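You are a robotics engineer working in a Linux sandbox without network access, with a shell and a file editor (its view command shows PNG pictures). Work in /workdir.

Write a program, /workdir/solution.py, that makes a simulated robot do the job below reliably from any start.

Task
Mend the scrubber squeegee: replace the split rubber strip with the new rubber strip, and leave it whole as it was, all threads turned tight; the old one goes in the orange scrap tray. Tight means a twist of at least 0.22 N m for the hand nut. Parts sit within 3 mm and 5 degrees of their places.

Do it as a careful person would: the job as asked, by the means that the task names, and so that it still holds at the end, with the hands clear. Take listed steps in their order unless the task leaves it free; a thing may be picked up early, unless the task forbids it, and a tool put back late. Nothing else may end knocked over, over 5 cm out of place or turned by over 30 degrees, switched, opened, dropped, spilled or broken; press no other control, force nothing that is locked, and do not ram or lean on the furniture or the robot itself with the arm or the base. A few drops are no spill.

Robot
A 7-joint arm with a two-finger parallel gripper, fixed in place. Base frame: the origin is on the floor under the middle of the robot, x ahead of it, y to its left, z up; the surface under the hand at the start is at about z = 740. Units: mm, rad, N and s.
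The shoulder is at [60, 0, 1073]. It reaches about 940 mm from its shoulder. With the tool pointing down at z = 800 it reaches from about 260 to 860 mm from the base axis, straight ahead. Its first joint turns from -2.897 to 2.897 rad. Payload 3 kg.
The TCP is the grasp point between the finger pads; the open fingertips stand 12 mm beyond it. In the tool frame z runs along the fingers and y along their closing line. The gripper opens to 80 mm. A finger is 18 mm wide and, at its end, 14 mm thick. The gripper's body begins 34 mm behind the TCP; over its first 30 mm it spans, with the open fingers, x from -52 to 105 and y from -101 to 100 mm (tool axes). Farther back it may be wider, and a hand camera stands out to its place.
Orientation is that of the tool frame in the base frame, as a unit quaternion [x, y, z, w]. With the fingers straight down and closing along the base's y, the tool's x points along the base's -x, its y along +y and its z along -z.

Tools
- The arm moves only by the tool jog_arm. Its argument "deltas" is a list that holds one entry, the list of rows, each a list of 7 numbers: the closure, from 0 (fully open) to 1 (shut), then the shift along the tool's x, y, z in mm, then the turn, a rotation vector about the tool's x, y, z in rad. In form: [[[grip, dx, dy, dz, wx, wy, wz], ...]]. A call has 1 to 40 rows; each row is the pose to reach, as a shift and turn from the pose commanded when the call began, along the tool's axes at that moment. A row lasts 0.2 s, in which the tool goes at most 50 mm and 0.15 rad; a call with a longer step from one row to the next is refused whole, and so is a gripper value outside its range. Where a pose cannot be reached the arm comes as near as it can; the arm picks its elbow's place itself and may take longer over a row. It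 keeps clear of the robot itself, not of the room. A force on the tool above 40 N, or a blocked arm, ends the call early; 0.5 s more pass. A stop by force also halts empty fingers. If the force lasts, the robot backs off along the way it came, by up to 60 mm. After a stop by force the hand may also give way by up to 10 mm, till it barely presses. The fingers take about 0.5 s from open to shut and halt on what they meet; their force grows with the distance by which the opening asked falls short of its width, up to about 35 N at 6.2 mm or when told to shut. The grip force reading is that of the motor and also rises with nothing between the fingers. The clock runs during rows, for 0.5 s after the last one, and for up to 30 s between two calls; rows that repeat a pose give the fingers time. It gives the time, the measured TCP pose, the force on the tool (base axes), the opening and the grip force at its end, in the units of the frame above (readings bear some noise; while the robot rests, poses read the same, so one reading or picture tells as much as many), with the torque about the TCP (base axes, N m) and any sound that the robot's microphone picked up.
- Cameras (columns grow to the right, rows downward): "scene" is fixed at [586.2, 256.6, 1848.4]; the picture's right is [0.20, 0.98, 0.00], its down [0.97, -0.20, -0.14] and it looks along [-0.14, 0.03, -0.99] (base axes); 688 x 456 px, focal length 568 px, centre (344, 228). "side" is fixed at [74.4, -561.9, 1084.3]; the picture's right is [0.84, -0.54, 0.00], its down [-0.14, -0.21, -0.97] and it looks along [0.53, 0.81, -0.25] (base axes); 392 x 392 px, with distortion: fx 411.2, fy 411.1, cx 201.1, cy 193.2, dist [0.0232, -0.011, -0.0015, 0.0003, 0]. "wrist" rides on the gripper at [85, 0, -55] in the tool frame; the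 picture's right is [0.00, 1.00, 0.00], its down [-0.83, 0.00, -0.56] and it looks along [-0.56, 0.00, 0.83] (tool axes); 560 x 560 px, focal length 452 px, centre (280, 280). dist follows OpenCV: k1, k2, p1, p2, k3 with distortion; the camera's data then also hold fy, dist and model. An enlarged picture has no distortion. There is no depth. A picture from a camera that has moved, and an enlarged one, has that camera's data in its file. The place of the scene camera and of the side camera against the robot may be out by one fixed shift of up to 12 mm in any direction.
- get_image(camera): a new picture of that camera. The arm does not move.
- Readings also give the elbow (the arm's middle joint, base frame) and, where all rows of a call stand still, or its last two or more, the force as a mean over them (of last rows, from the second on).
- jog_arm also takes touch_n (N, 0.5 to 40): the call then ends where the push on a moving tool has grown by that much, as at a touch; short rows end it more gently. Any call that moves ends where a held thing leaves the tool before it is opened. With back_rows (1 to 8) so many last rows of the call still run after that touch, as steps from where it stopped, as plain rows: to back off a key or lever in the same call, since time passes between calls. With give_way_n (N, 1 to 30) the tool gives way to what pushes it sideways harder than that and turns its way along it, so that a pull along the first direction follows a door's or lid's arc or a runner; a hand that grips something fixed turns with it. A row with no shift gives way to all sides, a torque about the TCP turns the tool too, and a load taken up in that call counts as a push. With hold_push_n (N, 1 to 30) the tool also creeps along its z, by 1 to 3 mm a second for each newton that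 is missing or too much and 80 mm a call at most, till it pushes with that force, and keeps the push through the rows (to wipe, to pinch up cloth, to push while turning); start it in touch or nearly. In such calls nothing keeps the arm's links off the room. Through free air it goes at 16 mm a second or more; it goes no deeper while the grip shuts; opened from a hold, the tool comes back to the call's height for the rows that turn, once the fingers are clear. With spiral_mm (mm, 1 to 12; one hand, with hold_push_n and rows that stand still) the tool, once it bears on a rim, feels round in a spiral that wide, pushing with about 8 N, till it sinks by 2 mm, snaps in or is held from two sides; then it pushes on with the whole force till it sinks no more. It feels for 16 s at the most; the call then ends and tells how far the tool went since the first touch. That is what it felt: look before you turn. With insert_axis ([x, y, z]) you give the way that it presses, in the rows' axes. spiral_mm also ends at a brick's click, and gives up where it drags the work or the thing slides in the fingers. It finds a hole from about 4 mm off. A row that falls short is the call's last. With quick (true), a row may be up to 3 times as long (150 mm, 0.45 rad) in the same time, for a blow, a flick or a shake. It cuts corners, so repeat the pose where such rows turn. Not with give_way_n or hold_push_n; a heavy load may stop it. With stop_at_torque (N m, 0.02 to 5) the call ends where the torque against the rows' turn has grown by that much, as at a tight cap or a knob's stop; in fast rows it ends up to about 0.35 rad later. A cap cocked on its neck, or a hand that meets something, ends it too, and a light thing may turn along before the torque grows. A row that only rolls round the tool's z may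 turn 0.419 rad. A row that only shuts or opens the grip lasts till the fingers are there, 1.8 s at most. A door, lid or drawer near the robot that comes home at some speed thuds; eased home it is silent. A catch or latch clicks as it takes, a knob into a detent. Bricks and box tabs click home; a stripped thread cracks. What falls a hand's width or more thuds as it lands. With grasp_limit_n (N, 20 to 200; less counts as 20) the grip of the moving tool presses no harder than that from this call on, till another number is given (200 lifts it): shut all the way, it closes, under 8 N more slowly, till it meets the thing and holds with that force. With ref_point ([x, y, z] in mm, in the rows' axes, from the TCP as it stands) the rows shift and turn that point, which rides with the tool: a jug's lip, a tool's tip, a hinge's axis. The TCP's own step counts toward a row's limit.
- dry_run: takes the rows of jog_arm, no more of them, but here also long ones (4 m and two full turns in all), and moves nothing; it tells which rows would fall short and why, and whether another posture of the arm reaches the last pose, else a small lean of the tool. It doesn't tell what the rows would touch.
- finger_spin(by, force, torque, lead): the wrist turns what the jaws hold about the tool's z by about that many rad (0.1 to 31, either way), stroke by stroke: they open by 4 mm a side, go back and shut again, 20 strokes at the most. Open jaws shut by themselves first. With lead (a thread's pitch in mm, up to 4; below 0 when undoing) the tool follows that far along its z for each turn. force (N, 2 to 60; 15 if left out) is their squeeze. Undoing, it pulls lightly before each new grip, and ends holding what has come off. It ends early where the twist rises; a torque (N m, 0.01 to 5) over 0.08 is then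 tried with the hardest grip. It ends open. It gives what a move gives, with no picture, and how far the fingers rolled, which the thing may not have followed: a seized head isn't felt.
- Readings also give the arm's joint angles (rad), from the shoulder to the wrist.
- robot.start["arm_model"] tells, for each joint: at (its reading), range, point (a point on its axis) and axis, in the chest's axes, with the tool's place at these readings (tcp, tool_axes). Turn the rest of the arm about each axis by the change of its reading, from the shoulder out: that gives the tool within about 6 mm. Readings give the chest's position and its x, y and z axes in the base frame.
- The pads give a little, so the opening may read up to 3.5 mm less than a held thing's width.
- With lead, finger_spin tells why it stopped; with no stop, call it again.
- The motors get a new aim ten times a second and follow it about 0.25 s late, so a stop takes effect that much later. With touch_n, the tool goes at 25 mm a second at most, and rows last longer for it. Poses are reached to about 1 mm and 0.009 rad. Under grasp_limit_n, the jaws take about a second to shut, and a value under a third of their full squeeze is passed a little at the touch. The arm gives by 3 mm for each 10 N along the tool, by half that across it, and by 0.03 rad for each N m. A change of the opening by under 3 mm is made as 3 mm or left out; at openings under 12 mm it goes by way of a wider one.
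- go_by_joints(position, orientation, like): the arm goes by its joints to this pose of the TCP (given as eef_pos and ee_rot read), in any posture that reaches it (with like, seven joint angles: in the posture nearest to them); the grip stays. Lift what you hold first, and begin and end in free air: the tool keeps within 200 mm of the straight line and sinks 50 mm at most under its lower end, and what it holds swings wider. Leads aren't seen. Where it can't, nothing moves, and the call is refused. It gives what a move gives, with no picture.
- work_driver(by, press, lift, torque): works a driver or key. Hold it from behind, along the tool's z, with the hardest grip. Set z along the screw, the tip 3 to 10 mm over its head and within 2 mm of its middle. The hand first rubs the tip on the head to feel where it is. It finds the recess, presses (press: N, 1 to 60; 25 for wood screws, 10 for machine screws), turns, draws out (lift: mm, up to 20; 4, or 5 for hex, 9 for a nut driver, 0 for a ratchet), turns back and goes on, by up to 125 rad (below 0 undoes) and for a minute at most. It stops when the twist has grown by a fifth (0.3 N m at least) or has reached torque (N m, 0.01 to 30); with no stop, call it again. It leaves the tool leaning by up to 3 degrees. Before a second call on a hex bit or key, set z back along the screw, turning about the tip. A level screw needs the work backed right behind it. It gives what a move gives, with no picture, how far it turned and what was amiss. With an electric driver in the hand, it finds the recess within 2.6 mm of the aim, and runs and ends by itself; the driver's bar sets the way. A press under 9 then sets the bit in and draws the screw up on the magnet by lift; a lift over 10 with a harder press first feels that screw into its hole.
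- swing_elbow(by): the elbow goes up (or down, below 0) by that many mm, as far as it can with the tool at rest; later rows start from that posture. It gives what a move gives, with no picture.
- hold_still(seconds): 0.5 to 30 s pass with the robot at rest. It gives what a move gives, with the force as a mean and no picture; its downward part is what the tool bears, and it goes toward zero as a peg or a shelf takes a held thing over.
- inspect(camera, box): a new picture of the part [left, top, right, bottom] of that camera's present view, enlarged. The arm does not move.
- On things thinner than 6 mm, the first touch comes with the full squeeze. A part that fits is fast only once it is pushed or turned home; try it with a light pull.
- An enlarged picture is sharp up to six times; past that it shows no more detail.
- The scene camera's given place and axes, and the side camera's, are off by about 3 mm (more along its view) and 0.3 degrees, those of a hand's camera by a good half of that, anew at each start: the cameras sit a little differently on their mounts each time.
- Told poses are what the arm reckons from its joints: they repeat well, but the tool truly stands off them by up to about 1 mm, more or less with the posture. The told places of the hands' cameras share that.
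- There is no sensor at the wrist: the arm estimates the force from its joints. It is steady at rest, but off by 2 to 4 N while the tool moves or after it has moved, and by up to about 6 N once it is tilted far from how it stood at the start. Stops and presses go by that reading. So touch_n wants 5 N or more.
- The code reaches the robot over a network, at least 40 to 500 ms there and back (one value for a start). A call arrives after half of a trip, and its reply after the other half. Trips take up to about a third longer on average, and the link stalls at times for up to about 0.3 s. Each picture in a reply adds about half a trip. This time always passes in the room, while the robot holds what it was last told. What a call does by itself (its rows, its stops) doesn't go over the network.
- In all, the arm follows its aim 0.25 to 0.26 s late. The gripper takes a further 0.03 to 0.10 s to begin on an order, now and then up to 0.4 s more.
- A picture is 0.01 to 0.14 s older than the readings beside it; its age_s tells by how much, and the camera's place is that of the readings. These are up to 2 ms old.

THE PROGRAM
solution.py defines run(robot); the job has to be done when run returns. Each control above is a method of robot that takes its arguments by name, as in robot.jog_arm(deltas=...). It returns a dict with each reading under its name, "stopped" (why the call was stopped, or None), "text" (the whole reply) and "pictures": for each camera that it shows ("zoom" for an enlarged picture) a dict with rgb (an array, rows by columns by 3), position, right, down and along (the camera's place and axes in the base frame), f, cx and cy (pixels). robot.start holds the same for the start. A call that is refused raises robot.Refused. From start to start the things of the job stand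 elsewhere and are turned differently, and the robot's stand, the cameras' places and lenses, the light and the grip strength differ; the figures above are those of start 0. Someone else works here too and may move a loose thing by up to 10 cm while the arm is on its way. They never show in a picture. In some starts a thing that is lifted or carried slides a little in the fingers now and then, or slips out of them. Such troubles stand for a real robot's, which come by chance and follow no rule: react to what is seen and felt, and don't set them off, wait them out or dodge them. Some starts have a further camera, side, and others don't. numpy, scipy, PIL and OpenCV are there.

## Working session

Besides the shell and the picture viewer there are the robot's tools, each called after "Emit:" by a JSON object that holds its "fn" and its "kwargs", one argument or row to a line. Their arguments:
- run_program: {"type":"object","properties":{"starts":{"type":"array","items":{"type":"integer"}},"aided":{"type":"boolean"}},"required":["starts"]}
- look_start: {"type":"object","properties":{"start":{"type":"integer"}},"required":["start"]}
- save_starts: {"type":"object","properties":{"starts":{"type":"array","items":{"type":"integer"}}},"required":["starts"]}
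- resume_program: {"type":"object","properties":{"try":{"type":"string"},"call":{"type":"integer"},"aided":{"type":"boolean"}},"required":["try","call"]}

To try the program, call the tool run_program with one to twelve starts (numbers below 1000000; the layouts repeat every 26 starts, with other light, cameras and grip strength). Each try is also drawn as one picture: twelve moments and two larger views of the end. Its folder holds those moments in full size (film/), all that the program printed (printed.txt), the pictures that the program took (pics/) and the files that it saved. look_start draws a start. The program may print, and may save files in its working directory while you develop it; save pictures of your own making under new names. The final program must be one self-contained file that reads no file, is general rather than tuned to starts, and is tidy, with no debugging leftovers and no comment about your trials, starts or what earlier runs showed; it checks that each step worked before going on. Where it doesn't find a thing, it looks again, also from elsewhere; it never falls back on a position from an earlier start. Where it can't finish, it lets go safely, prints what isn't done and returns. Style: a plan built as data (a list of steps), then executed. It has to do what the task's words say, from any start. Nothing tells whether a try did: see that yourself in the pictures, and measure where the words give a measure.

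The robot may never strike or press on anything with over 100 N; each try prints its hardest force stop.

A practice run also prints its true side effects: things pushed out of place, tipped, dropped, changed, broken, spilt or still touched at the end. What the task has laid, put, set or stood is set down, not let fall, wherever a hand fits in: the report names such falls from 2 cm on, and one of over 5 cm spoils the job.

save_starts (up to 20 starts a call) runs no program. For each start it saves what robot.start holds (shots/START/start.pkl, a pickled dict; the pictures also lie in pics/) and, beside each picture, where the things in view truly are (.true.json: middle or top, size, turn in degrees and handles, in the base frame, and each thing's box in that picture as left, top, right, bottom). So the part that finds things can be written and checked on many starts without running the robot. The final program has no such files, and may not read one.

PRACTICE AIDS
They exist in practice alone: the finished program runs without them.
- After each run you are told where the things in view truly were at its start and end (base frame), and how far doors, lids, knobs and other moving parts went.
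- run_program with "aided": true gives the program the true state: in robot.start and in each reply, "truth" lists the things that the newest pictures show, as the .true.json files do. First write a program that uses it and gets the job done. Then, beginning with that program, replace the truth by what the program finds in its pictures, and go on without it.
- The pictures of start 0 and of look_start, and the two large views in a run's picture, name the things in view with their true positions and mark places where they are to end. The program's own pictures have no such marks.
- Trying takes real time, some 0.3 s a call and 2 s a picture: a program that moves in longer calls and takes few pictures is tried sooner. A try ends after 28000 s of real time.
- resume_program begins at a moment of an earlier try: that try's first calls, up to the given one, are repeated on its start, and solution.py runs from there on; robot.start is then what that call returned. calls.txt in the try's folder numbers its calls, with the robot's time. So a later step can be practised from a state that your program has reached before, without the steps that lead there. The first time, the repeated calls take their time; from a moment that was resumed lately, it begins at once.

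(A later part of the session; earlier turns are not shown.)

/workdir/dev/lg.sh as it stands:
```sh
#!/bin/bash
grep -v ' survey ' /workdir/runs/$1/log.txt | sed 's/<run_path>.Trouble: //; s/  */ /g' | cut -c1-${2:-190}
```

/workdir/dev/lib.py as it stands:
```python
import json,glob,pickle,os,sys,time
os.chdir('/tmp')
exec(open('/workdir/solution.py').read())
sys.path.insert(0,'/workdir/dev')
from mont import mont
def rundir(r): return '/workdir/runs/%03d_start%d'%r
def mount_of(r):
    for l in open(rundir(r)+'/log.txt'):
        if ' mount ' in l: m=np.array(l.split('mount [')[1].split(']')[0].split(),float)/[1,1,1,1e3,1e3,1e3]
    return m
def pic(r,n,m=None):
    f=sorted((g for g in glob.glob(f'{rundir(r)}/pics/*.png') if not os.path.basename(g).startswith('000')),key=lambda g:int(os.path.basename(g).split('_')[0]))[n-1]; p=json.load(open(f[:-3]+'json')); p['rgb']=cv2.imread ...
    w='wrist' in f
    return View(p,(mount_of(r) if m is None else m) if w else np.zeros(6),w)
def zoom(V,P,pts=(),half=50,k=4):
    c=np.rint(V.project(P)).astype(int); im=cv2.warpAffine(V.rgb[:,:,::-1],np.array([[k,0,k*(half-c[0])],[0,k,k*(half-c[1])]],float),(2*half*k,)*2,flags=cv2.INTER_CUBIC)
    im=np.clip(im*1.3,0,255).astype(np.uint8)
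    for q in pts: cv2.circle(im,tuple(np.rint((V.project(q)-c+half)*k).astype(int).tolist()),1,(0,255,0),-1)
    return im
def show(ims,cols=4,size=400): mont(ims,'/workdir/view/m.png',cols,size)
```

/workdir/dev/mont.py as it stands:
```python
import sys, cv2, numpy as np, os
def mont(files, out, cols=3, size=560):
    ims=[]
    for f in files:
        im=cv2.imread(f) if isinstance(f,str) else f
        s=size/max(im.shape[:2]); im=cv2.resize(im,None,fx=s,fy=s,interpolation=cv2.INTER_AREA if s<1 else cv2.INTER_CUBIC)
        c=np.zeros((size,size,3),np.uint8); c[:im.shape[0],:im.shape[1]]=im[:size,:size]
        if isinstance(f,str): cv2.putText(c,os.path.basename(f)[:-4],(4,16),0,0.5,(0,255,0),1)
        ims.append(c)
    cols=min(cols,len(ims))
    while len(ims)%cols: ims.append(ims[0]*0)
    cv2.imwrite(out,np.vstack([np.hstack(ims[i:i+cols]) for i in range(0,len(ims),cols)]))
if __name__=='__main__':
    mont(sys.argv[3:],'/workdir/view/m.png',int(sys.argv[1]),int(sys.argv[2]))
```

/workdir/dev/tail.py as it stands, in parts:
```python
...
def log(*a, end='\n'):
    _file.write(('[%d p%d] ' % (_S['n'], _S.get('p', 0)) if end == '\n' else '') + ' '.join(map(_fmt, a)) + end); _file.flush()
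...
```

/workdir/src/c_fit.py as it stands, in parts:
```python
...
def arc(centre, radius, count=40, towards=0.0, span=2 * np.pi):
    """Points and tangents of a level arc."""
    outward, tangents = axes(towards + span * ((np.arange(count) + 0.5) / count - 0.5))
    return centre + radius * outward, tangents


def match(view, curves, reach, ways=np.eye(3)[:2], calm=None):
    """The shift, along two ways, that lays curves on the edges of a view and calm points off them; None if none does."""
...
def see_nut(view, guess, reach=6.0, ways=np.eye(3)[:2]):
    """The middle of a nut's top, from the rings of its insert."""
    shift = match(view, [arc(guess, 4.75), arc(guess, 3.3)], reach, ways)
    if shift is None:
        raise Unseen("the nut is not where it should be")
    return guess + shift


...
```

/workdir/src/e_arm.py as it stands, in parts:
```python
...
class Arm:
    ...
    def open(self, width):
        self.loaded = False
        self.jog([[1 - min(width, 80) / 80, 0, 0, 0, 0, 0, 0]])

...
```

Emit:
{"fn": "run_program", "kwargs": {
  "starts": [11,15,16,17,18,19],
  "aided": true
}}

```text
start 11: the program ran to its end; ended at 932 s after 591 calls; force stops 1, the hardest at 40 N; side effects: none; picture: runs/024_start11/film.png
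truly, at the start (base frame, mm): scrubber squeegee middle [461.0, 211.0, 771.0], turned -107.0 degrees; new rubber strip middle [537.0, 512.0, 756.0], turned 163.0 degrees; clamp bar middle [448.0, 215.0, 786.0], turned -107.0 degrees; hand nut middle [477.0, 311.0, 799.0], turned -107.0 degrees; hand nut middle [419.0, 119.0, 799.0], turned -107.0 degrees; split rubber strip middle [441.0, 217.0, 778.0], turned -107.0 degrees; orange scrap tray top [487.0, -124.0, 744.0], turned -79.0 degrees; strip rest middle [537.0, 512.0, 747.0], turned 163.0 degrees
truly, at the end (base frame, mm): scrubber squeegee middle [461.0, 215.0, 771.0], turned -108.0 degrees; new rubber strip middle [441.0, 222.0, 778.0], turned -108.0 degrees; clamp bar middle [448.0, 220.0, 786.0], turned -108.0 degrees; hand nut middle [479.0, 315.0, 799.0], turned 105.0 degrees; hand nut middle [417.0, 125.0, 799.0], turned 153.0 degrees; split rubber strip middle [487.0, -120.0, 746.0], turned -168.0 degrees; orange scrap tray top [487.0, -124.0, 744.0], turned -79.0 degrees
take off the first hand nut: the part slipped out of the fingers
screw the second hand nut on tight: the part slipped out of the fingers
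The squeegee is mended.

start 15: the program ran to its end; ended at 774 s after 410 calls; force stops 0; side effects: none; picture: runs/024_start15/film.png
truly, at the start (base frame, mm): scrubber squeegee middle [206.0, 555.0, 771.0], turned -54.0 degrees; new rubber strip middle [64.0, 717.0, 756.0], turned -147.0 degrees; clamp bar middle [195.0, 546.0, 786.0], turned -54.0 degrees; hand nut middle [136.0, 627.0, 799.0], turned -54.0 degrees; hand nut middle [254.0, 466.0, 799.0], turned -54.0 degrees; split rubber strip middle [189.0, 542.0, 778.0], turned -54.0 degrees; orange scrap tray top [366.0, 344.0, 744.0], turned -45.0 degrees; strip rest middle [64.0, 717.0, 747.0], turned -147.0 degrees
truly, at the end (base frame, mm): scrubber squeegee middle [206.0, 554.0, 771.0], turned -53.0 degrees; new rubber strip middle [62.0, 689.0, 753.0], turned -92.0 degrees; clamp bar middle [90.0, 449.0, 745.0], turned -30.0 degrees; hand nut middle [64.0, 577.0, 749.0], turned -175.0 degrees; hand nut middle [338.0, 577.0, 748.0], turned 159.0 degrees; split rubber strip middle [367.0, 345.0, 746.0], turned -134.0 degrees; orange scrap tray top [366.0, 344.0, 744.0], turned -45.0 degrees; strip rest middle [65.0, 715.0, 747.0], turned -147.0 degrees; scrap tray middle [366.0, 344.0, 755.0], turned -45.0 degrees; squeegee leaflet middle [394.0, 775.0, 873.0], turned -45.0 degrees
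take off the clamp bar: the part slipped out of the fingers
lay the new strip on the studs: the part slipped out of the fingers
lay the new strip on the studs: there is no free spot on the table
lay the new strip on the studs: there is no free spot on the table
lay the new strip on the studs: there is no free spot on the table
lay the new strip on the studs: there is no free spot on the table
lay the new strip on the studs: there is no free spot on the table
lay the new strip on the studs: there is no free spot on the table
lay the new strip on the studs: there is no free spot on the table
Not done: lay the new strip on the studs; lay the clamp bar on the studs; screw the first hand nut on tight; screw the second hand nut on tight; stand clear

start 16: the program ran to its end; ended at 1139 s after 747 calls; force stops 1, the hardest at 40 N; side effects: none; picture: runs/024_start16/film.png
truly, at the start (base frame, mm): scrubber squeegee middle [583.0, 209.0, 771.0], turned -97.0 degrees; new rubber strip middle [609.0, 518.0, 756.0], turned 173.0 degrees; clamp bar middle [569.0, 211.0, 786.0], turned -97.0 degrees; hand nut middle [582.0, 310.0, 799.0], turned -97.0 degrees; hand nut middle [556.0, 112.0, 799.0], turned -97.0 degrees; split rubber strip middle [561.0, 212.0, 778.0], turned -97.0 degrees; orange scrap tray top [617.0, -160.0, 744.0], turned -95.0 degrees; scrap tray middle [617.0, -160.0, 755.0], turned -95.0 degrees
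truly, at the end (base frame, mm): scrubber squeegee middle [582.0, 209.0, 771.0], turned -98.0 degrees; new rubber strip middle [561.0, 213.0, 778.0], turned -99.0 degrees; clamp bar middle [568.0, 211.0, 786.0], turned -98.0 degrees; hand nut middle [583.0, 310.0, 799.0], turned -65.0 degrees; hand nut middle [554.0, 112.0, 799.0], turned -132.0 degrees; split rubber strip middle [620.0, -160.0, 746.0], turned 175.0 degrees; orange scrap tray top [618.0, -161.0, 744.0], turned -95.0 degrees
take off the second hand nut: the part slipped out of the fingers
put the split strip in the scrap tray: the part slipped out of the fingers
lay the new strip on the studs: the part slipped out of the fingers
lay the new strip on the studs: the part slipped out of the fingers
lay the new strip on the studs: there is no free spot on the table
lay the new strip on the studs: the part slipped out of the fingers
lay the new strip on the studs: stopped in row 1: the force on the tool passed its limit at 40 N (the readings are from after the stop); the commanded pose is now the measured one
lay the new strip on the studs: there is no free spot on the table
lay the new strip on the studs: the part slipped out of the fingers
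screw the second hand nut on tight: the nut does not go onto its stud
The squeegee is mended.

start 17: the program ran to its end; ended at 1240 s after 783 calls; force stops 1, the hardest at 40 N; side effects: none; picture: runs/024_start17/film.png
truly, at the start (base frame, mm): scrubber squeegee middle [559.0, -135.0, 771.0], turned -152.0 degrees; new rubber strip middle [825.0, 24.0, 756.0], turned 118.0 degrees; clamp bar middle [553.0, -123.0, 786.0], turned -152.0 degrees; hand nut middle [641.0, -75.0, 799.0], turned -152.0 degrees; hand nut middle [465.0, -170.0, 799.0], turned -152.0 degrees; split rubber strip middle [549.0, -116.0, 778.0], turned -152.0 degrees; orange scrap tray top [343.0, -397.0, 744.0], turned -131.0 degrees; scrap tray middle [343.0, -397.0, 755.0], turned -131.0 degrees
truly, at the end (base frame, mm): scrubber squeegee middle [557.0, -130.0, 771.0], turned -153.0 degrees; new rubber strip middle [548.0, -111.0, 778.0], turned -152.0 degrees; clamp bar middle [551.0, -118.0, 786.0], turned -153.0 degrees; hand nut middle [639.0, -71.0, 799.0], turned 27.0 degrees; hand nut middle [462.0, -163.0, 799.0], turned 17.0 degrees; split rubber strip middle [345.0, -396.0, 746.0], turned 139.0 degrees; orange scrap tray top [344.0, -396.0, 744.0], turned -131.0 degrees; scrap tray middle [344.0, -396.0, 755.0], turned -131.0 degrees
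take off the second hand nut: the part slipped out of the fingers
take off the clamp bar: the part slipped out of the fingers
put the split strip in the scrap tray: the part slipped out of the fingers
put the split strip in the scrap tray: the split strip does not lie in the tray
screw the first hand nut on tight: the nut does not go onto its stud
screw the second hand nut on tight: the part slipped out of the fingers
screw the second hand nut on tight: the part slipped out of the fingers
screw the second hand nut on tight: stopped in row 1: the force on the tool passed its limit at 40 N (the readings are from after the stop); the commanded pose is now the measured one
The squeegee is mended.

start 18: the program ran to its end; ended at 271 s after 159 calls; force stops 0; side effects: none; picture: runs/024_start18/film.png
truly, at the start (base frame, mm): scrubber squeegee middle [530.0, -235.0, 771.0], turned -136.0 degrees; new rubber strip middle [743.0, -9.0, 756.0], turned 134.0 degrees; clamp bar middle [520.0, -225.0, 786.0], turned -136.0 degrees; hand nut middle [592.0, -155.0, 799.0], turned -136.0 degrees; hand nut middle [448.0, -294.0, 799.0], turned -136.0 degrees; split rubber strip middle [515.0, -219.0, 778.0], turned -136.0 degrees; orange scrap tray top [281.0, -441.0, 744.0], turned -125.0 degrees; squeegee leaflet middle [688.0, -371.0, 873.0], turned -137.0 degrees
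truly, at the end (base frame, mm): scrubber squeegee middle [529.0, -235.0, 771.0], turned -136.0 degrees; new rubber strip middle [743.0, -9.0, 756.0], turned 134.0 degrees; clamp bar middle [519.0, -225.0, 786.0], turned -136.0 degrees; hand nut middle [592.0, -156.0, 799.0], turned -136.0 degrees; hand nut middle [295.0, -285.0, 756.0], turned 41.0 degrees; split rubber strip middle [514.0, -220.0, 778.0], turned -136.0 degrees; orange scrap tray top [281.0, -441.0, 744.0], turned -125.0 degrees; scrap tray middle [281.0, -441.0, 755.0], turned -125.0 degrees; squeegee leaflet middle [688.0, -371.0, 873.0], turned -137.0 degrees
take off the first hand nut: the part slipped out of the fingers
take off the first hand nut: the nut is not where it should be
take off the first hand nut: the nut is not where it should be
take off the first hand nut: the nut is not where it should be
take off the first hand nut: the nut is not where it should be
take off the first hand nut: the nut is not where it should be
take off the first hand nut: the nut is not where it should be
take off the first hand nut: the nut is not where it should be
Not done: take off the first hand nut; take off the second hand nut; take off the clamp bar; put the split strip in the scrap tray; lay the new strip on the studs; lay the clamp bar on the studs; screw the first hand nut on tight; screw the second hand nut on tight; stand clear

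start 19: the program ran to its end; ended at 510 s after 292 calls; force stops 0; side effects: none; picture: runs/024_start19/film.png
truly, at the start (base frame, mm): scrubber squeegee middle [601.0, 329.0, 771.0], turned -95.0 degrees; new rubber strip middle [605.0, 547.0, 756.0], turned 168.0 degrees; clamp bar middle [588.0, 331.0, 786.0], turned -95.0 degrees; hand nut middle [597.0, 430.0, 799.0], turned -95.0 degrees; hand nut middle [578.0, 231.0, 799.0], turned -95.0 degrees; split rubber strip middle [580.0, 332.0, 778.0], turned -95.0 degrees; orange scrap tray top [529.0, -169.0, 744.0], turned -88.0 degrees; scrap tray middle [529.0, -169.0, 755.0], turned -88.0 degrees; squeegee leaflet middle [798.0, 160.0, 873.0], turned -87.0 degrees
truly, at the end (base frame, mm): 
take off the second hand nut: the part slipped out of the fingers
lay the new strip on the studs: the part slipped out of the fingers
lay the new strip on the studs: the part slipped out of the fingers
lay the new strip on the studs: the new strip is not where it was
lay the new strip on the studs: the new strip is not where it was
lay the new strip on the studs: the new strip is not where it was
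lay the new strip on the studs: the new strip is not where it was
lay the new strip on the studs: the new strip is not where it was
lay the new strip on the studs: the new strip is not where it was
Not done: lay the new strip on the studs; lay the clamp bar on the studs; screw the first hand nut on tight; screw the second hand nut on tight; stand clear
```

```bash
cd /workdir; for s in 11 16 17; do echo == $s; dev/lg.sh 024_start$s 190 | grep -B9 -A2 'at 40 N (the readings are from after the stop); the commanded pose is now the measured one \['| cut -c1-190 | sed 's/(the readings.*measured one//'; done; for s in 16 17; do echo == $s; dev/lg.sh 024_start$s 170 | grep -B26 'TROUBLE the nut does not go' | grep -v held; done
```

```text
== 11
[220 p47] held new strip [-39.91 -7.65 -0.51] [0.2 0.32 0.33]
[225 p49] studs [[477.27 313.28 802. ] [420.72 121.83 802. ]] 199.62
[227 p50] held new strip [-39.87 -7.92 -0.92] [0.01 0.05 0.44]
[227 p50] miss 0.92 [[ 0.67 0.62 21.83] [ 0.12 0.79 20.66]] -0.17
[229 p51] held new strip [-39.83 -7.87 -0.89] [0.02 0.07 0.4 ]
[229 p51] miss 0.64 [[-0.16 0.14 0.75] [-0.58 0.27 -0.4 ]] -0.13
[231 p52] held new strip [-39.83 -7.88 -0.93] [0.02 0.05 0.41]
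[231 p52] miss 0.51 [[-0.04 0.03 0.88] [-0.49 0.17 -0.31]] -0.13
[233 p53] threading 0.00 0.04
[234 p53] STOP stopped in row 9: the force on the tool passed its limit at 40 N  [429.7 181.2 790.5] [ 0. 2.
[234 p53] laid short 10.66
[235 p53] T new rubber strip [ 441. 219. 778. -106. 0.]
== 16
[307 p65] STOP INJECT [544.9 406.3 833.3] [-0.1 0.5 -0.3]
[307 p65] T in hand new rubber strip [-45.03 -1.65 80.43 3. ]
[307 p65] TROUBLE the part slipped out of the fingers < carry_out lay_on find_studs travel go jog match [ 0.79 15.24]
[308 p65] T new rubber strip [ 574. 441. 753. -131. 3.]
[317 p67] near new strip [580.63 439.14 745. ] -130.42 0.95
[317 p67] rough [581.47 438.43 755.38] [-130.51 2.71] [81 81 81 81]
[317 p67] grip cost 0.00
[319 p68] flat [579.48 435.24 755.66] [-130.54 2.65] [69 69 69 69]
[319 p68] grip cost 213.76
[324 p68] STOP stopped in row 1: the force on the tool passed its limit at 40 N  [600.2 470.2 752.5] [-0.8 0
[324 p68] TROUBLE stopped in row 1: the force on the tool passed its limit at 40 N  < carry_out lay_on pick_
[333 p70] near new strip [580.12 436.01 755.66] -130.89 0.98
== 17
[619 p143] T in hand hand nut [-1.74 2.21 91.99 0. ]
[619 p143] TROUBLE the part slipped out of the fingers < carry_out screw_on_nut set_on_stud look_from travel go jog match [1.02 9.46]
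[620 p143] T hand nut [ 638. 36. 748. -132. 0.]
[631 p146] dropped nut [638.12 35.52 747.53] [-0.41 0.25 7.19]
[633 p147] near second hand nut [639.12 33.52 754.53] 0.00 0.88
[635 p148] nut [637.5 35.66 754.53] [637.04 36.03 756.89]
[637 p149] near second hand nut [638.04 34.03 756.89] 0.00 0.88
[639 p150] nut [637.06 36.17 756.89] [637.1 35.77 755.72]
[639 p150] grip cost 2.02
[644 p150] STOP stopped in row 1: the force on the tool passed its limit at 40 N  [636.9 35.7 752.3] [-2.1 0
[644 p150] TROUBLE stopped in row 1: the force on the tool passed its limit at 40 N  < carry_out screw_on_nu
[652 p152] near second hand nut [639.26 33.84 755.72] 0.00 0.88
== 16
[563 p124] grip cost 0.00
[575 p128] miss 0.78 [[ 0.77 -0.12 20.06]] 0.04
[577 p129] miss 0.67 [[0.66 0.05 0.63]] 0.10
[579 p130] miss 0.21 [[-0.11 0.17 0.3 ]] 0.10
[582 p131] nut short 4.82 [581.44 310.43 817.94]
[585 p132] miss 0.93 [[ 0.92 0.18 19.84]] 0.06
[587 p133] miss 0.96 [[ 0.62 0.73 -0.16]] 0.09
[589 p134] miss 0.98 [[-0.48 -0.86 -0.05]] 0.08
[591 p135] miss 0.69 [[ 0.58 0.38 -0.4 ]] 0.09
[594 p136] nut short 0.00 [583.6 310.23 817.8 ]
[597 p137] miss 0.38 [[ 0.38 0.06 20.9 ]] -0.41
[599 p138] miss 0.52 [[0.47 0.23 1.06]] 0.07
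[602 p139] nut short 5.53 [581.05 310.75 817.67]
[603 p139] TROUBLE the nut does not go onto its stud < carry_out screw_on_nut set_on_stud match [ 1.58 13.73]
== 17
[398 p103] miss 0.43 [[ 0.01 0.43 20.6 ]] 0.03
[400 p104] miss 1.15 [[-0.75 0.87 -1.67]] 0.05
[402 p105] miss 0.69 [[ 0.07 -0.69 -1.62]] 0.02
[405 p106] nut short 4.81 [ 463.46 -167.43 818.19]
[408 p107] miss 1.05 [[-0.83 0.64 19.89]] 0.01
[410 p108] miss 0.89 [[-0.63 0.63 -0.32]] 0.04
[412 p109] miss 0.89 [[ 0.57 -0.69 0.05]] 0.03
[414 p110] miss 0.55 [[0.19 0.52 0.05]] 0.01
[417 p111] nut short 5.06 [ 463.83 -167.41 817.94]
[420 p112] miss 1.71 [[-1.19 1.24 19.63]] 0.49
[422 p113] miss 1.42 [[-1.26 0.64 -0.38]] 0.47
[424 p114] miss 0.66 [[ 0.65 0.13 -0. ]] 0.47
[427 p115] nut short 4.54 [ 464.03 -165.09 817.96]
[428 p115] TROUBLE the nut does not go onto its stud < carry_out screw_on_nut set_on_stud match [ 1.32 10.69]
```

```bash
cd /workdir; dev/lg.sh 024_start19 170 | sed -n '/lay the new strip/,$p' | head -34;  grep 'survey\|unseen' runs/024_start19/log.txt | tail -12; dev/lg.sh 024_start15 170 | sed -n '/lay the new strip/,$p' | head -24; dev/lg.sh 024_start18 170 | sed -n '11,22p'
```

```text
[204 p43] STEP lay the new strip on the studs
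[212 p45] near new strip [604.1 540.17 759. ] -193.02 0.98
[212 p45] grip cost 0.00
[215 p46] flat [603.99 540.35 759.53] [167.39 -0.19] [48 48 48 48]
[215 p46] grip cost 30.00
[220 p46] STOP stopped in row 9: the held thing left the tool; the commanded pose is now the measured one [538.1 563.1 774. ] [ 0.3 0.3 -1.9]
[220 p46] T in hand new rubber strip [-68.51 -0.15 18.26 0. ]
[220 p46] TROUBLE the part slipped out of the fingers < carry_out lay_on pick_flat take feel go jog match [0.94 9.75]
[230 p48] near new strip [605.87 540.84 745. ] 166.70 0.93
[230 p48] rough [605.72 540.21 759.22] [167.14 0.09] [80 82 82 82]
[230 p48] grip cost 0.00
[232 p49] flat [604.19 540.41 759.49] [167.1 -0.2] [67 67 67 67]
[232 p49] grip cost 30.00
[237 p49] T in hand new rubber strip [-67.82 0.02 1.95 0. ]
[238 p50] held new strip [-68.34 -8.01 -1.19] [ 0.03 -0.07 0.03]
[240 p50] T in hand new rubber strip [-63.95 -3.23 4.54 1. ]
[242 p51] STOP INJECT [545.4 440.6 830.2] [1.1 1.5 0.5]
[242 p51] TROUBLE the part slipped out of the fingers < carry_out lay_on find_studs travel go jog match [0.74 8.41]
[252 p53] near new strip [588.27 535.94 745. ] -87.89 0.24
[252 p53] TROUBLE <run_path>.Unseen: the new strip is not where it was < carry_out lay_on pick_flat find_flat find_near match [0.74 8.41]
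[260 p55] near new strip [607.6 530.43 745. ] -109.66 0.18
[260 p55] TROUBLE <run_path>.Unseen: the new strip is not where it was < carry_out lay_on pick_flat find_flat find_near match [0.74 8.41]
[268 p57] near new strip [588.46 538.38 745. ] -88.12 0.19
[268 p57] TROUBLE <run_path>.Unseen: the new strip is not where it was < carry_out lay_on pick_flat find_flat find_near match [0.74 8.41]
[276 p59] near new strip [587.29 540.47 745. ] -87.55 0.19
[276 p59] TROUBLE <run_path>.Unseen: the new strip is not where it was < carry_out lay_on pick_flat find_flat find_near match [0.74 8.41]
[284 p61] near new strip [595.42 539. 745. ] -90.52 0.19
[284 p61] TROUBLE <run_path>.Unseen: the new strip is not where it was < carry_out lay_on pick_flat find_flat find_near match [0.74 8.41]
[292 p63] near new strip [604.44 538.74 745. ] -93.50 0.19
[292 p63] TROUBLE <run_path>.Unseen: the new strip is not where it was < carry_out lay_on pick_flat find_flat find_near match [0.74 8.41]
[292 p63] END
[272 p58]   survey new strip [603.29 522.78 745. ] -96.03 0.63
[272 p58]   survey squeegee [585.56 329.84 740. ] -93.66 0.68
[280 p60]   survey first hand nut [441.44 189.4 757. ] -185.91 0.88
[280 p60]   survey second hand nut [559.43 517.56 757.52] 181.06 0.89
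[280 p60]   survey clamp bar [485.29 346.33 750. ] -85.11 0.82
[280 p60]   survey new strip [603.51 522.94 745. ] -96.14 0.63
[280 p60]   survey squeegee [585.56 329.84 740. ] -93.66 0.68
[288 p62]   survey first hand nut [441.44 189.4 757. ] -185.91 0.88
[288 p62]   survey second hand nut [559.43 517.56 757.52] 181.06 0.89
[288 p62]   survey clamp bar [485.29 346.33 750. ] -85.11 0.82
[288 p62]   survey new strip [602.73 523.22 745. ] -96.25 0.63
[288 p62]   survey squeegee [585.56 329.84 740. ] -93.66 0.66
[198 p41] STEP lay the new strip on the studs
[206 p43] near new strip [ 68.71 711.89 759. ] -146.95 0.98
[206 p43] grip cost 0.00
[209 p44] flat [ 68.89 710.43 759.1 ] [-146.97 0.03] [46 46 46 46]
[209 p44] grip cost 0.00
[214 p44] T in hand new rubber strip [-39.1 0.01 2.45 0. ]
[215 p45] held new strip [-39.63 -7.39 -0.04] [ 0.01 0.29 -0.15]
[217 p45] STOP INJECT [ 57.9 648.9 834.1] [-0.5 -1.4 -0.9]
[217 p45] T in hand new rubber strip [-40.9 -2.75 81.22 4. ]
[217 p45] T hand nut [ 56. 584. 749. -179. 3.]
[217 p45] TROUBLE the part slipped out of the fingers < carry_out lay_on find_studs travel go jog match [ 0.7 10.37]
[218 p45] T new rubber strip [ 61. 690. 753. -93. 4.]
[223 p46] unseen second hand nut [ 84.81 781.04 757. ] -143.40 0.50
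[223 p46] unseen second hand nut [331.47 878.28 757. ] -143.40 0.61
[225 p47] unseen second hand nut [ 84.81 781.04 757. ] -143.40 0.50
[225 p47] unseen second hand nut [332.07 877.47 757. ] -143.40 0.61
[227 p48] unseen second hand nut [ 84.81 781.04 757. ] -143.40 0.50
[227 p48] unseen second hand nut [332.07 877.47 757. ] -143.40 0.60
[229 p49] unseen second hand nut [ 84.81 781.04 757. ] -143.40 0.50
[229 p49] unseen second hand nut [332.07 877.47 757. ] -143.40 0.60
[233 p50] near new strip [ 67.9 693.33 745. ] -92.52 0.93
[233 p50] rough [ 68.46 693.31 757.01] [-93.06 3.11] [75 81 78 81]
[233 p50] grip cost 0.00
[235 p51] flat [ 68.2 688.99 756.61] [-93.02 3.72] [68 68 68 68]
[79 p18] held first hand nut [ 1.13 0. -4.22] [-0.02 -0.16 -0. ]
[79 p18] park [ 342.47 -180.72 755. ] -225.68 154.72
[80 p18] STOP INJECT [ 420.5 -266.3 839.9] [ 2.3 -1.2 0.6]
[80 p18] T hand nut [ 295. -285. 756. 41. 90.]
[80 p18] TROUBLE the part slipped out of the fingers < carry_out take_off_nut park set_down travel go jog match [1.04 9.08]
[91 p21] dropped nut [ 293.72 -285.79 754.01] [0. 0. 0.]
[93 p22] near first hand nut [ 292.72 -287.79 761.01] 0.00 0.78
[93 p22] TROUBLE <run_path>.Unseen: the nut is not where it should be < carry_out take_off_nut retrieve find_nut see_nut match [0.38 2.17]
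[102 p25] dropped nut [ 293.81 -285.56 755.2 ] [0. 0. 0.]
[104 p26] near first hand nut [ 292.81 -287.56 762.2 ] 0.00 0.78
[104 p26] TROUBLE <run_path>.Unseen: the nut is not where it should be < carry_out take_off_nut retrieve find_nut see_nut match [0.37 2.08]
[113 p29] dropped nut [ 293.85 -285.3 755.48] [0. 0. 0.]
```

```bash
cd /workdir; cat > /tmp/a.py <<'E'
exec(open('/workdir/dev/lib.py').read())
def raw(r,n): return pic(r,n).rgb[:,:,::-1].astype(np.uint8)
ims=[raw((24,19),50),raw((24,19),51),zoom(pic((24,19),52),np.array([570,400,750.]),half=150,k=2),raw((24,19),53),raw((24,18),21),zoom(pic((24,15),46),np.array([150,580,750.]),half=170,k=2)]
show(ims,3,450)
E
python /tmp/a.py
```

```text
(no output)
```

View /workdir/view/m.png

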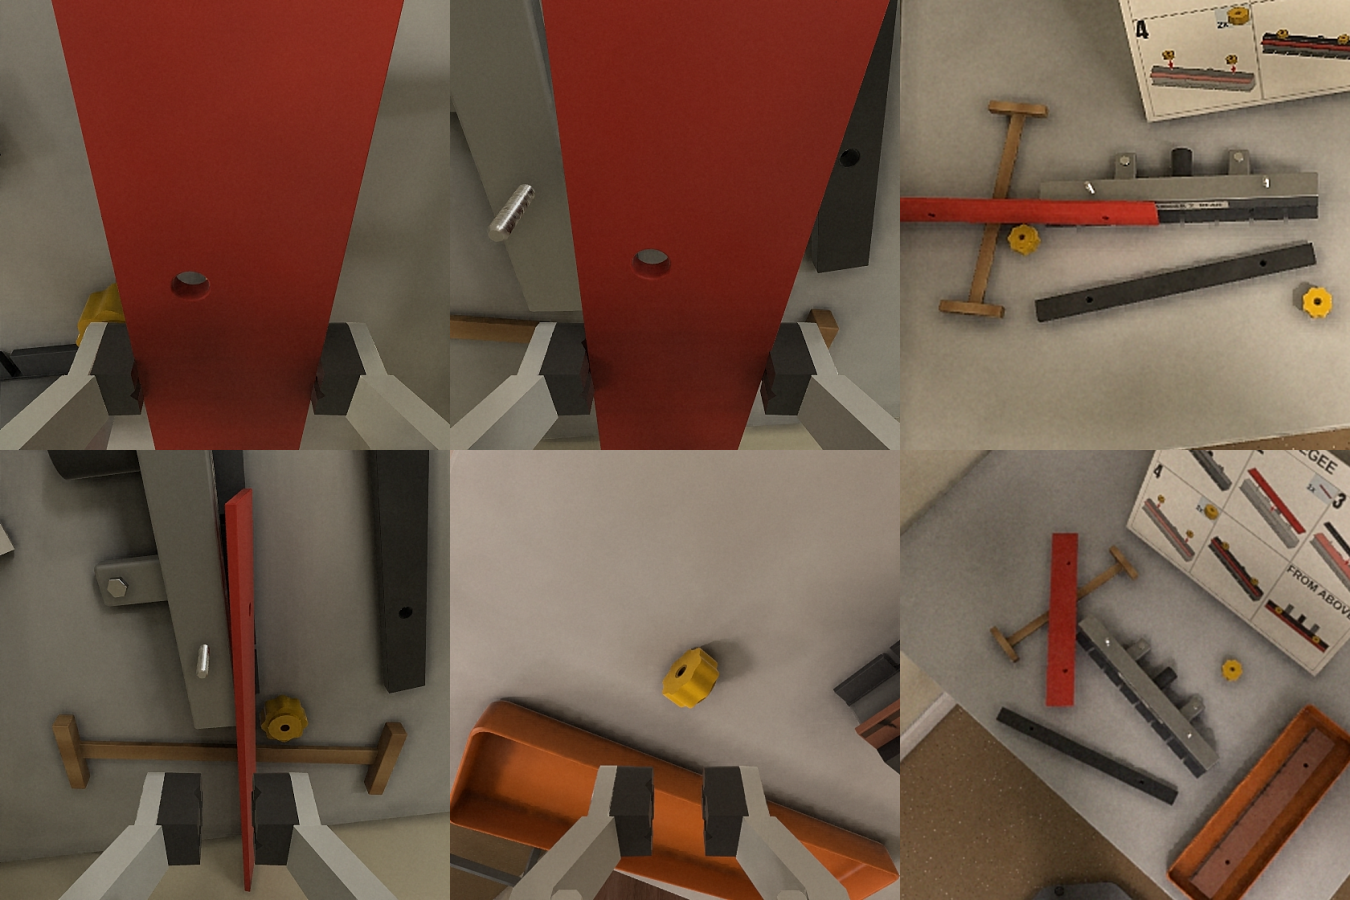

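```bash
cd /workdir; echo laid; grep -h 'laid short' runs/0{17,20,21,22,23,24}*/log.txt | awk '{printf "%s ",$5}'; echo; for d in runs/0{17,20,21,23,24}*; do echo -n "${d#runs/}: "; grep -h 'nut short' $d/log.txt | awk '{printf "%s ",$5}'; echo; done; for s in 16 17; do dev/lg.sh 024_start$s 170 | grep 'nut short\|nut top\|studs\|STEP screw' | tail -22 | cut -c1-90; done; dev/lg.sh 024_start15 170 | sed -n '/lay the new strip/,$p' | grep -v unseen | sed -n '16,34p'
```

```text
laid
0.48 0.07 8.56 -0.93 8.20 -0.82 7.50 7.55 0.30 0.06 0.42 -0.03 0.76 0.35 0.22 0.08 0.10 0.00 -0.36 9.17 0.24 8.31 -0.22 0.30 0.55 3.09 1.24 9.89 0.64 8.35 0.05 1.43 1.05 0.20 0.39 0.00 0.15 10.66 0.26 8.78 0.68 -0.19 0.00 
017_start0: 0.48 -0.17 
017_start1: 2.94 4.10 -0.74 -0.74 
017_start3: 
017_start4: -0.05 0.40 
017_start5: 
017_start6: 
017_start7: -0.00 3.61 4.10 -0.99 
017_start8: 4.19 4.15 5.03 4.15 4.71 5.10 4.06 4.94 4.84 0.47 0.01 
020_start22: 
020_start24: 
020_start25: 0.00 5.05 5.25 0.00 
020_start3: 
020_start6: 
020_start9: 0.00 0.00 
021_start22: 0.09 0.00 0.00 0.00 
021_start24: 0.00 0.00 
021_start25: 0.00 0.00 
021_start3: 0.00 0.00 
021_start6: 0.00 0.00 
023_start10: 0.00 0.00 
023_start11: 
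023_start12: 0.00 0.00 
023_start13: 5.23 5.26 0.00 0.00 
023_start14: 0.00 0.00 
023_start2: 0.00 0.00 
024_start11: 0.00 4.45 5.23 0.00 
024_start15: 
024_start16: 7.61 0.00 4.82 0.00 5.53 0.00 
024_start17: 4.81 5.06 4.54 0.00 0.00 
024_start18: 
024_start19: 
[112 p24] nut top [580.93 311.01 812.31] [581.2 310.8 811.2]
[119 p26] nut top [580.76 311.25 813.47] [580.9 311.1 809.2]
[158 p36] studs [[580.37 310.47 802. ] [554.57 112.18 802. ]] 199.97
[182 p41] studs [[580.86 310.63 802. ] [554.79 112.34 802. ]] 199.99
[224 p49] STEP lay the new strip on the studs
[243 p53] TROUBLE the part slipped out of the fingers < carry_out lay_on find_studs travel
[307 p65] TROUBLE the part slipped out of the fingers < carry_out lay_on find_studs travel
[368 p77] TROUBLE the part slipped out of the fingers < carry_out lay_on find_studs travel
[391 p83] studs [[582.28 311.11 802. ] [556.13 112.52 802. ]] 200.31
[408 p90] STEP lay the clamp bar on the studs
[429 p96] studs [[581.2 310.69 802. ] [556.01 112.64 802. ]] 199.64
[444 p102] STEP screw the first hand nut on tight
[472 p112] nut short 7.61 [554.88 112.9 820.51]
[480 p115] nut short 0.00 [556.82 112.2 815.34]
[504 p117] nut top [556.01 112.09 809.42] [555.1 113.2 807. ]
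[509 p119] nut top [556.4 111.9 809.02] [555.6 112.1 807.5]
[554 p121] STEP screw the second hand nut on tight
[582 p131] nut short 4.82 [581.44 310.43 817.94]
[594 p136] nut short 0.00 [583.6 310.23 817.8 ]
[602 p139] nut short 5.53 [581.05 310.75 817.67]
[639 p150] nut short 0.00 [580.65 310.72 814.37]
[663 p152] nut top [582.62 310.33 808.95] [581.2 310.3 807.1]
[63 p16] nut top [ 463.23 -168.58 813.01] [ 464.2 -169.7 812.6]
[123 p24] nut top [640.1 -73.56 813.19] [640.6 -74.8 812.3]
[163 p34] studs [[ 639.76 -73.17 802. ] [ 463.78 -167.84 802. ]] 199.82
[215 p48] studs [[ 639.94 -73.07 802. ] [ 463.72 -167.66 802. ]] 200.00
[297 p69] STEP lay the new strip on the studs
[319 p75] studs [[ 640.22 -72.73 802. ] [ 463.55 -167.28 802. ]] 200.37
[334 p81] STEP lay the clamp bar on the studs
[355 p87] studs [[ 639.77 -72.85 802. ] [ 463.58 -167.04 802. ]] 199.78
[376 p96] STEP screw the first hand nut on tight
[405 p106] nut short 4.81 [ 463.46 -167.43 818.19]
[417 p111] nut short 5.06 [ 463.83 -167.41 817.94]
[427 p115] nut short 4.54 [ 464.03 -165.09 817.96]
[463 p125] nut short 0.00 [ 462.95 -166.45 813.55]
[487 p127] nut top [ 462.99 -166.43 808.59] [ 463.8 -167.3 807.2]
[567 p129] STEP screw the second hand nut on tight
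[674 p160] nut short 0.00 [639.04 -73.78 813.78]
[698 p162] nut top [638.85 -73.12 808.73] [638.9 -74.4 806.7]
[235 p51] flat [ 68.2 688.99 756.61] [-93.02 3.72] [68 68 68 68]
[235 p51] grip cost 705.25
[241 p51] T in hand new rubber strip [-139.45 0.4 11.01 4. ]
[242 p52] TROUBLE there is no free spot on the table < carry_out lay_on park free_spot match [0.95 9.62]
[244 p52] STOP INJECT [ 41.8 559.8 840.2] [-0.8 -1. -0.7]
[244 p52] T in hand new rubber strip [-129.11 1.32 87.96 4. ]
[260 p57] near new strip [ 68.24 691.72 745. ] -92.37 0.93
[260 p57] rough [ 68.65 691.7 757.24] [-92.96 3.22] [78 82 81 82]
[260 p57] grip cost 0.00
[262 p58] flat [ 68.38 687.9 756.72] [-92.91 3.66] [68 68 68 68]
[262 p58] grip cost 698.47
[268 p58] T in hand new rubber strip [-139.38 -0.32 10.79 4. ]
[269 p59] TROUBLE there is no free spot on the table < carry_out lay_on park free_spot match [0.98 9.75]
[288 p64] near new strip [ 67.47 692.48 745. ] -92.46 0.93
[288 p64] rough [ 68.47 692.44 757.03] [-92.82 3.1 ] [80 82 78 82]
[288 p64] grip cost 0.00
[290 p65] flat [ 68.58 688.45 756.78] [-92.74 3.62] [68 68 68 68]
[290 p65] grip cost 723.48
[297 p66] TROUBLE there is no free spot on the table < carry_out lay_on park free_spot match [0.98 9.9 ]
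```

```bash
cd /workdir; sed -n '400,406p' runs/024_start17/calls.txt; cat > solution.py <<'E'
import numpy as np
def run(robot):
    def show(tag,r):
        print(tag, r.get('clock'), r['eef_pos'], r['contact_force'], r['grip_width'], r['stopped'], [ (k, r[k]) for k in r if k not in ('clock','eef_pos','ee_rot','contact_force','ft_torque','grip_width','grasp_force','joint angles','elbow','chest position','chest axes','text','pictures','stopped','truth','arm_model')])
        print('   ', [(t.get('centre'), t.get('tilt')) for t in r.get('truth') or [] if 'nut' in t['name'] or 'scrubber' in t['name']])
    show('start', robot.start)
    r = robot.jog_arm(deltas=[[[1,0,0,0,0,0,0]]*3], hold_push_n=8, spiral_mm=3); show('spiral', r)
    r = robot.hold_still(seconds=0.5); show('still', r)
    robot.get_image(camera='wrist')
E
```

```text
400 677.1 s get_image
401 678.2 s jog_arm
402 678.4 s get_image
403 680.1 s jog_arm
404 681.5 s jog_arm
405 681.8 s get_image
406 682.9 s jog_arm
```

Emit:
{"fn": "resume_program", "kwargs": {
  "try": "024_start17",
  "call": 403,
  "aided": true
}}

```text
start 17: the program ran to its end; ended at 687 s after 3 calls; force stops 0; side effects: hand nut is still touched; picture: runs/025_start17/film.png
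truly, at the start (base frame, mm): scrubber squeegee middle [559.0, -135.0, 771.0], turned -152.0 degrees; new rubber strip middle [825.0, 24.0, 756.0], turned 118.0 degrees; clamp bar middle [553.0, -123.0, 786.0], turned -152.0 degrees; hand nut middle [641.0, -75.0, 799.0], turned -152.0 degrees; hand nut middle [465.0, -170.0, 799.0], turned -152.0 degrees; split rubber strip middle [549.0, -116.0, 778.0], turned -152.0 degrees; orange scrap tray top [343.0, -397.0, 744.0], turned -131.0 degrees; scrap tray middle [343.0, -397.0, 755.0], turned -131.0 degrees
truly, at the end (base frame, mm): scrubber squeegee middle [559.0, -132.0, 771.0], turned -152.0 degrees; new rubber strip middle [549.0, -113.0, 778.0], turned -152.0 degrees; clamp bar middle [552.0, -120.0, 786.0], turned -152.0 degrees; hand nut middle [667.0, 141.0, 748.0], turned 97.0 degrees; hand nut middle [464.0, -166.0, 805.0], turned 46.0 degrees; split rubber strip middle [343.0, -396.0, 746.0], turned 138.0 degrees; orange scrap tray top [344.0, -397.0, 744.0], turned -131.0 degrees; scrap tray middle [344.0, -397.0, 755.0], turned -131.0 degrees; squeegee leaflet middle [759.0, -356.0, 873.0], turned -136.0 degrees; strip rest middle [826.0, 25.0, 747.0], turned 118.0 degrees
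start 679.5 [464.2, -169.3, 814.5] [0.0, 0.7, -0.4] 30.9 stopped in row 5: the force on the tool changed by as much as was asked; the commanded pose now lies on the row's line, as far along as the tool got [("joints allow a turn about the tool's z of", [5.236, -2.094]), ('stopped in row 5', "the force on the tool changed by as much as was asked; the commanded pose now lies on the row's line, as far along as the tool got")]
    [([559.0, -132.0, 771.0], 0), ([667.0, 141.0, 748.0], 0), ([465.0, -169.0, 810.0], 0)]
spiral 685.2 [463.4, -166.5, 809.2] [0.4, -0.1, -0.6] 30.9 stopped in row 3: it sank and bears again, or is held from two sides; the commanded pose is now the measured one [('mean force', [-0.76, 0.58, 5.92]), ("joints allow a turn about the tool's z of", [5.236, -2.094]), ('the tool went since the first touch', [-1.0, 2.9, -5.0]), ('stopped in row 3', 'it sank and bears again, or is held from two sides; the commanded pose is now the measured one')]
    [([559.0, -132.0, 771.0], 0), ([667.0, 141.0, 748.0], 0), ([464.0, -166.0, 805.0], 0)]
still 686.4 [463.4, -166.5, 809.2] [0.4, 0.5, -1.5] 30.9 None [('mean force', [0.5, 0.31, -1.3])]
    [([559.0, -132.0, 771.0], 0), ([667.0, 141.0, 748.0], 0), ([464.0, -166.0, 805.0], 0)]
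```

```bash
cd /workdir; dev/lg.sh 024_start17 170 | sed -n '/screw the first/,$p' | head -12; for d in runs/0{17,20,21,23,24}*; do grep -h '  nut \[' $d/log.txt | tr -d '[]' | awk -v d=${d#runs/} '$9<765{printf "%s ",$9} END{printf "| "}'; done; cat > /tmp/a.py <<'E'
exec(open('/workdir/dev/lib.py').read())
import re
r=(24,17); ims=[]
for l in open(rundir(r)+'/log.txt'):
    m=re.match(r'\[(\d+) p(\d+)\] +nut \[(.*?)\] \[(.*?)\]',l)
    if m and int(m[2]) in (98,99,100,147,148,149,150):
        n=int(m[2]); top=np.array(m[4].split(),float)
        for k in (n-1,n):
            V=pic(r,k); p=see_nut(V,top); print(k,V.tool_at,p,match.last, V.picture.get('age_s'))
            ims.append(zoom(V,p,list(arc(p,4.75)[0])+list(arc(p,3.3)[0]),half=32,k=6))
show(ims,6,250)
E
python /tmp/a.py
```

```text
[376 p96] STEP screw the first hand nut on tight
[384 p98] near first hand nut [ 536.75 -296.09 757. ] 0.00 0.89
[386 p99] nut [ 536.11 -294.37 757. ] [ 536.17 -294.55 756.25]
[386 p99] grip cost 0.00
[392 p100] T in hand hand nut [-0.02 0.9 4.1 0. ]
[393 p101] held first hand nut [-1.44 0. -3.58] [-0.1 0.06 -0. ]
[398 p103] held first hand nut [-1.44 -0.04 -3.62] [-0.1 0.06 -0. ]
[398 p103] miss 0.43 [[ 0.01 0.43 20.6 ]] 0.03
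[400 p104] held first hand nut [-1.44 0.04 -1.9 ] [-0.1 0.06 -0. ]
[400 p104] miss 1.15 [[-0.75 0.87 -1.67]] 0.05
[402 p105] held first hand nut [-1.44 0.04 -1.9 ] [-0.1 0.06 -0. ]
[402 p105] miss 0.69 [[ 0.07 -0.69 -1.62]] 0.02
757.32 756.94 | 756.36 756.59 | | 756.16 756.24 | | | 757.38 756.69 | 757.41 757.55 757.1 757.8 757.52 | | | 756.83 756.59 | | | 757.21 757.29 | 756.93 756.53 | 756.66 756.52 | 757.03 757.14 | 757.13 757.01 | 757.23 757.75 | 756.61 757.56 757.62 757.33 757.21 757.47 | 757.25 | 757.02 757.05 757.25 | 757.34 757.18 757.47 757.24 756.54 757.87 759.76 757.11 757.38 757.26 | 757.54 757.07 757.1 | 757.09 757.17 757.24 | 756.87 757.32 756.57 756.73 756.63 | | 757.1 758.39 756.29 757.86 | 757.01 756.25 756.36 756.77 756.79 756.8 756.89 755.72 756.82 | | 757.52 | Traceback (most recent call last):
  File "/tmp/a.py", line 9, in <module>
    V=pic(r,k); p=see_nut(V,top); print(k,V.tool_at,p,match.last, V.picture.get('age_s'))
  File "<string>", line 12, in pic
NameError: name 'cv2' is not defined
```

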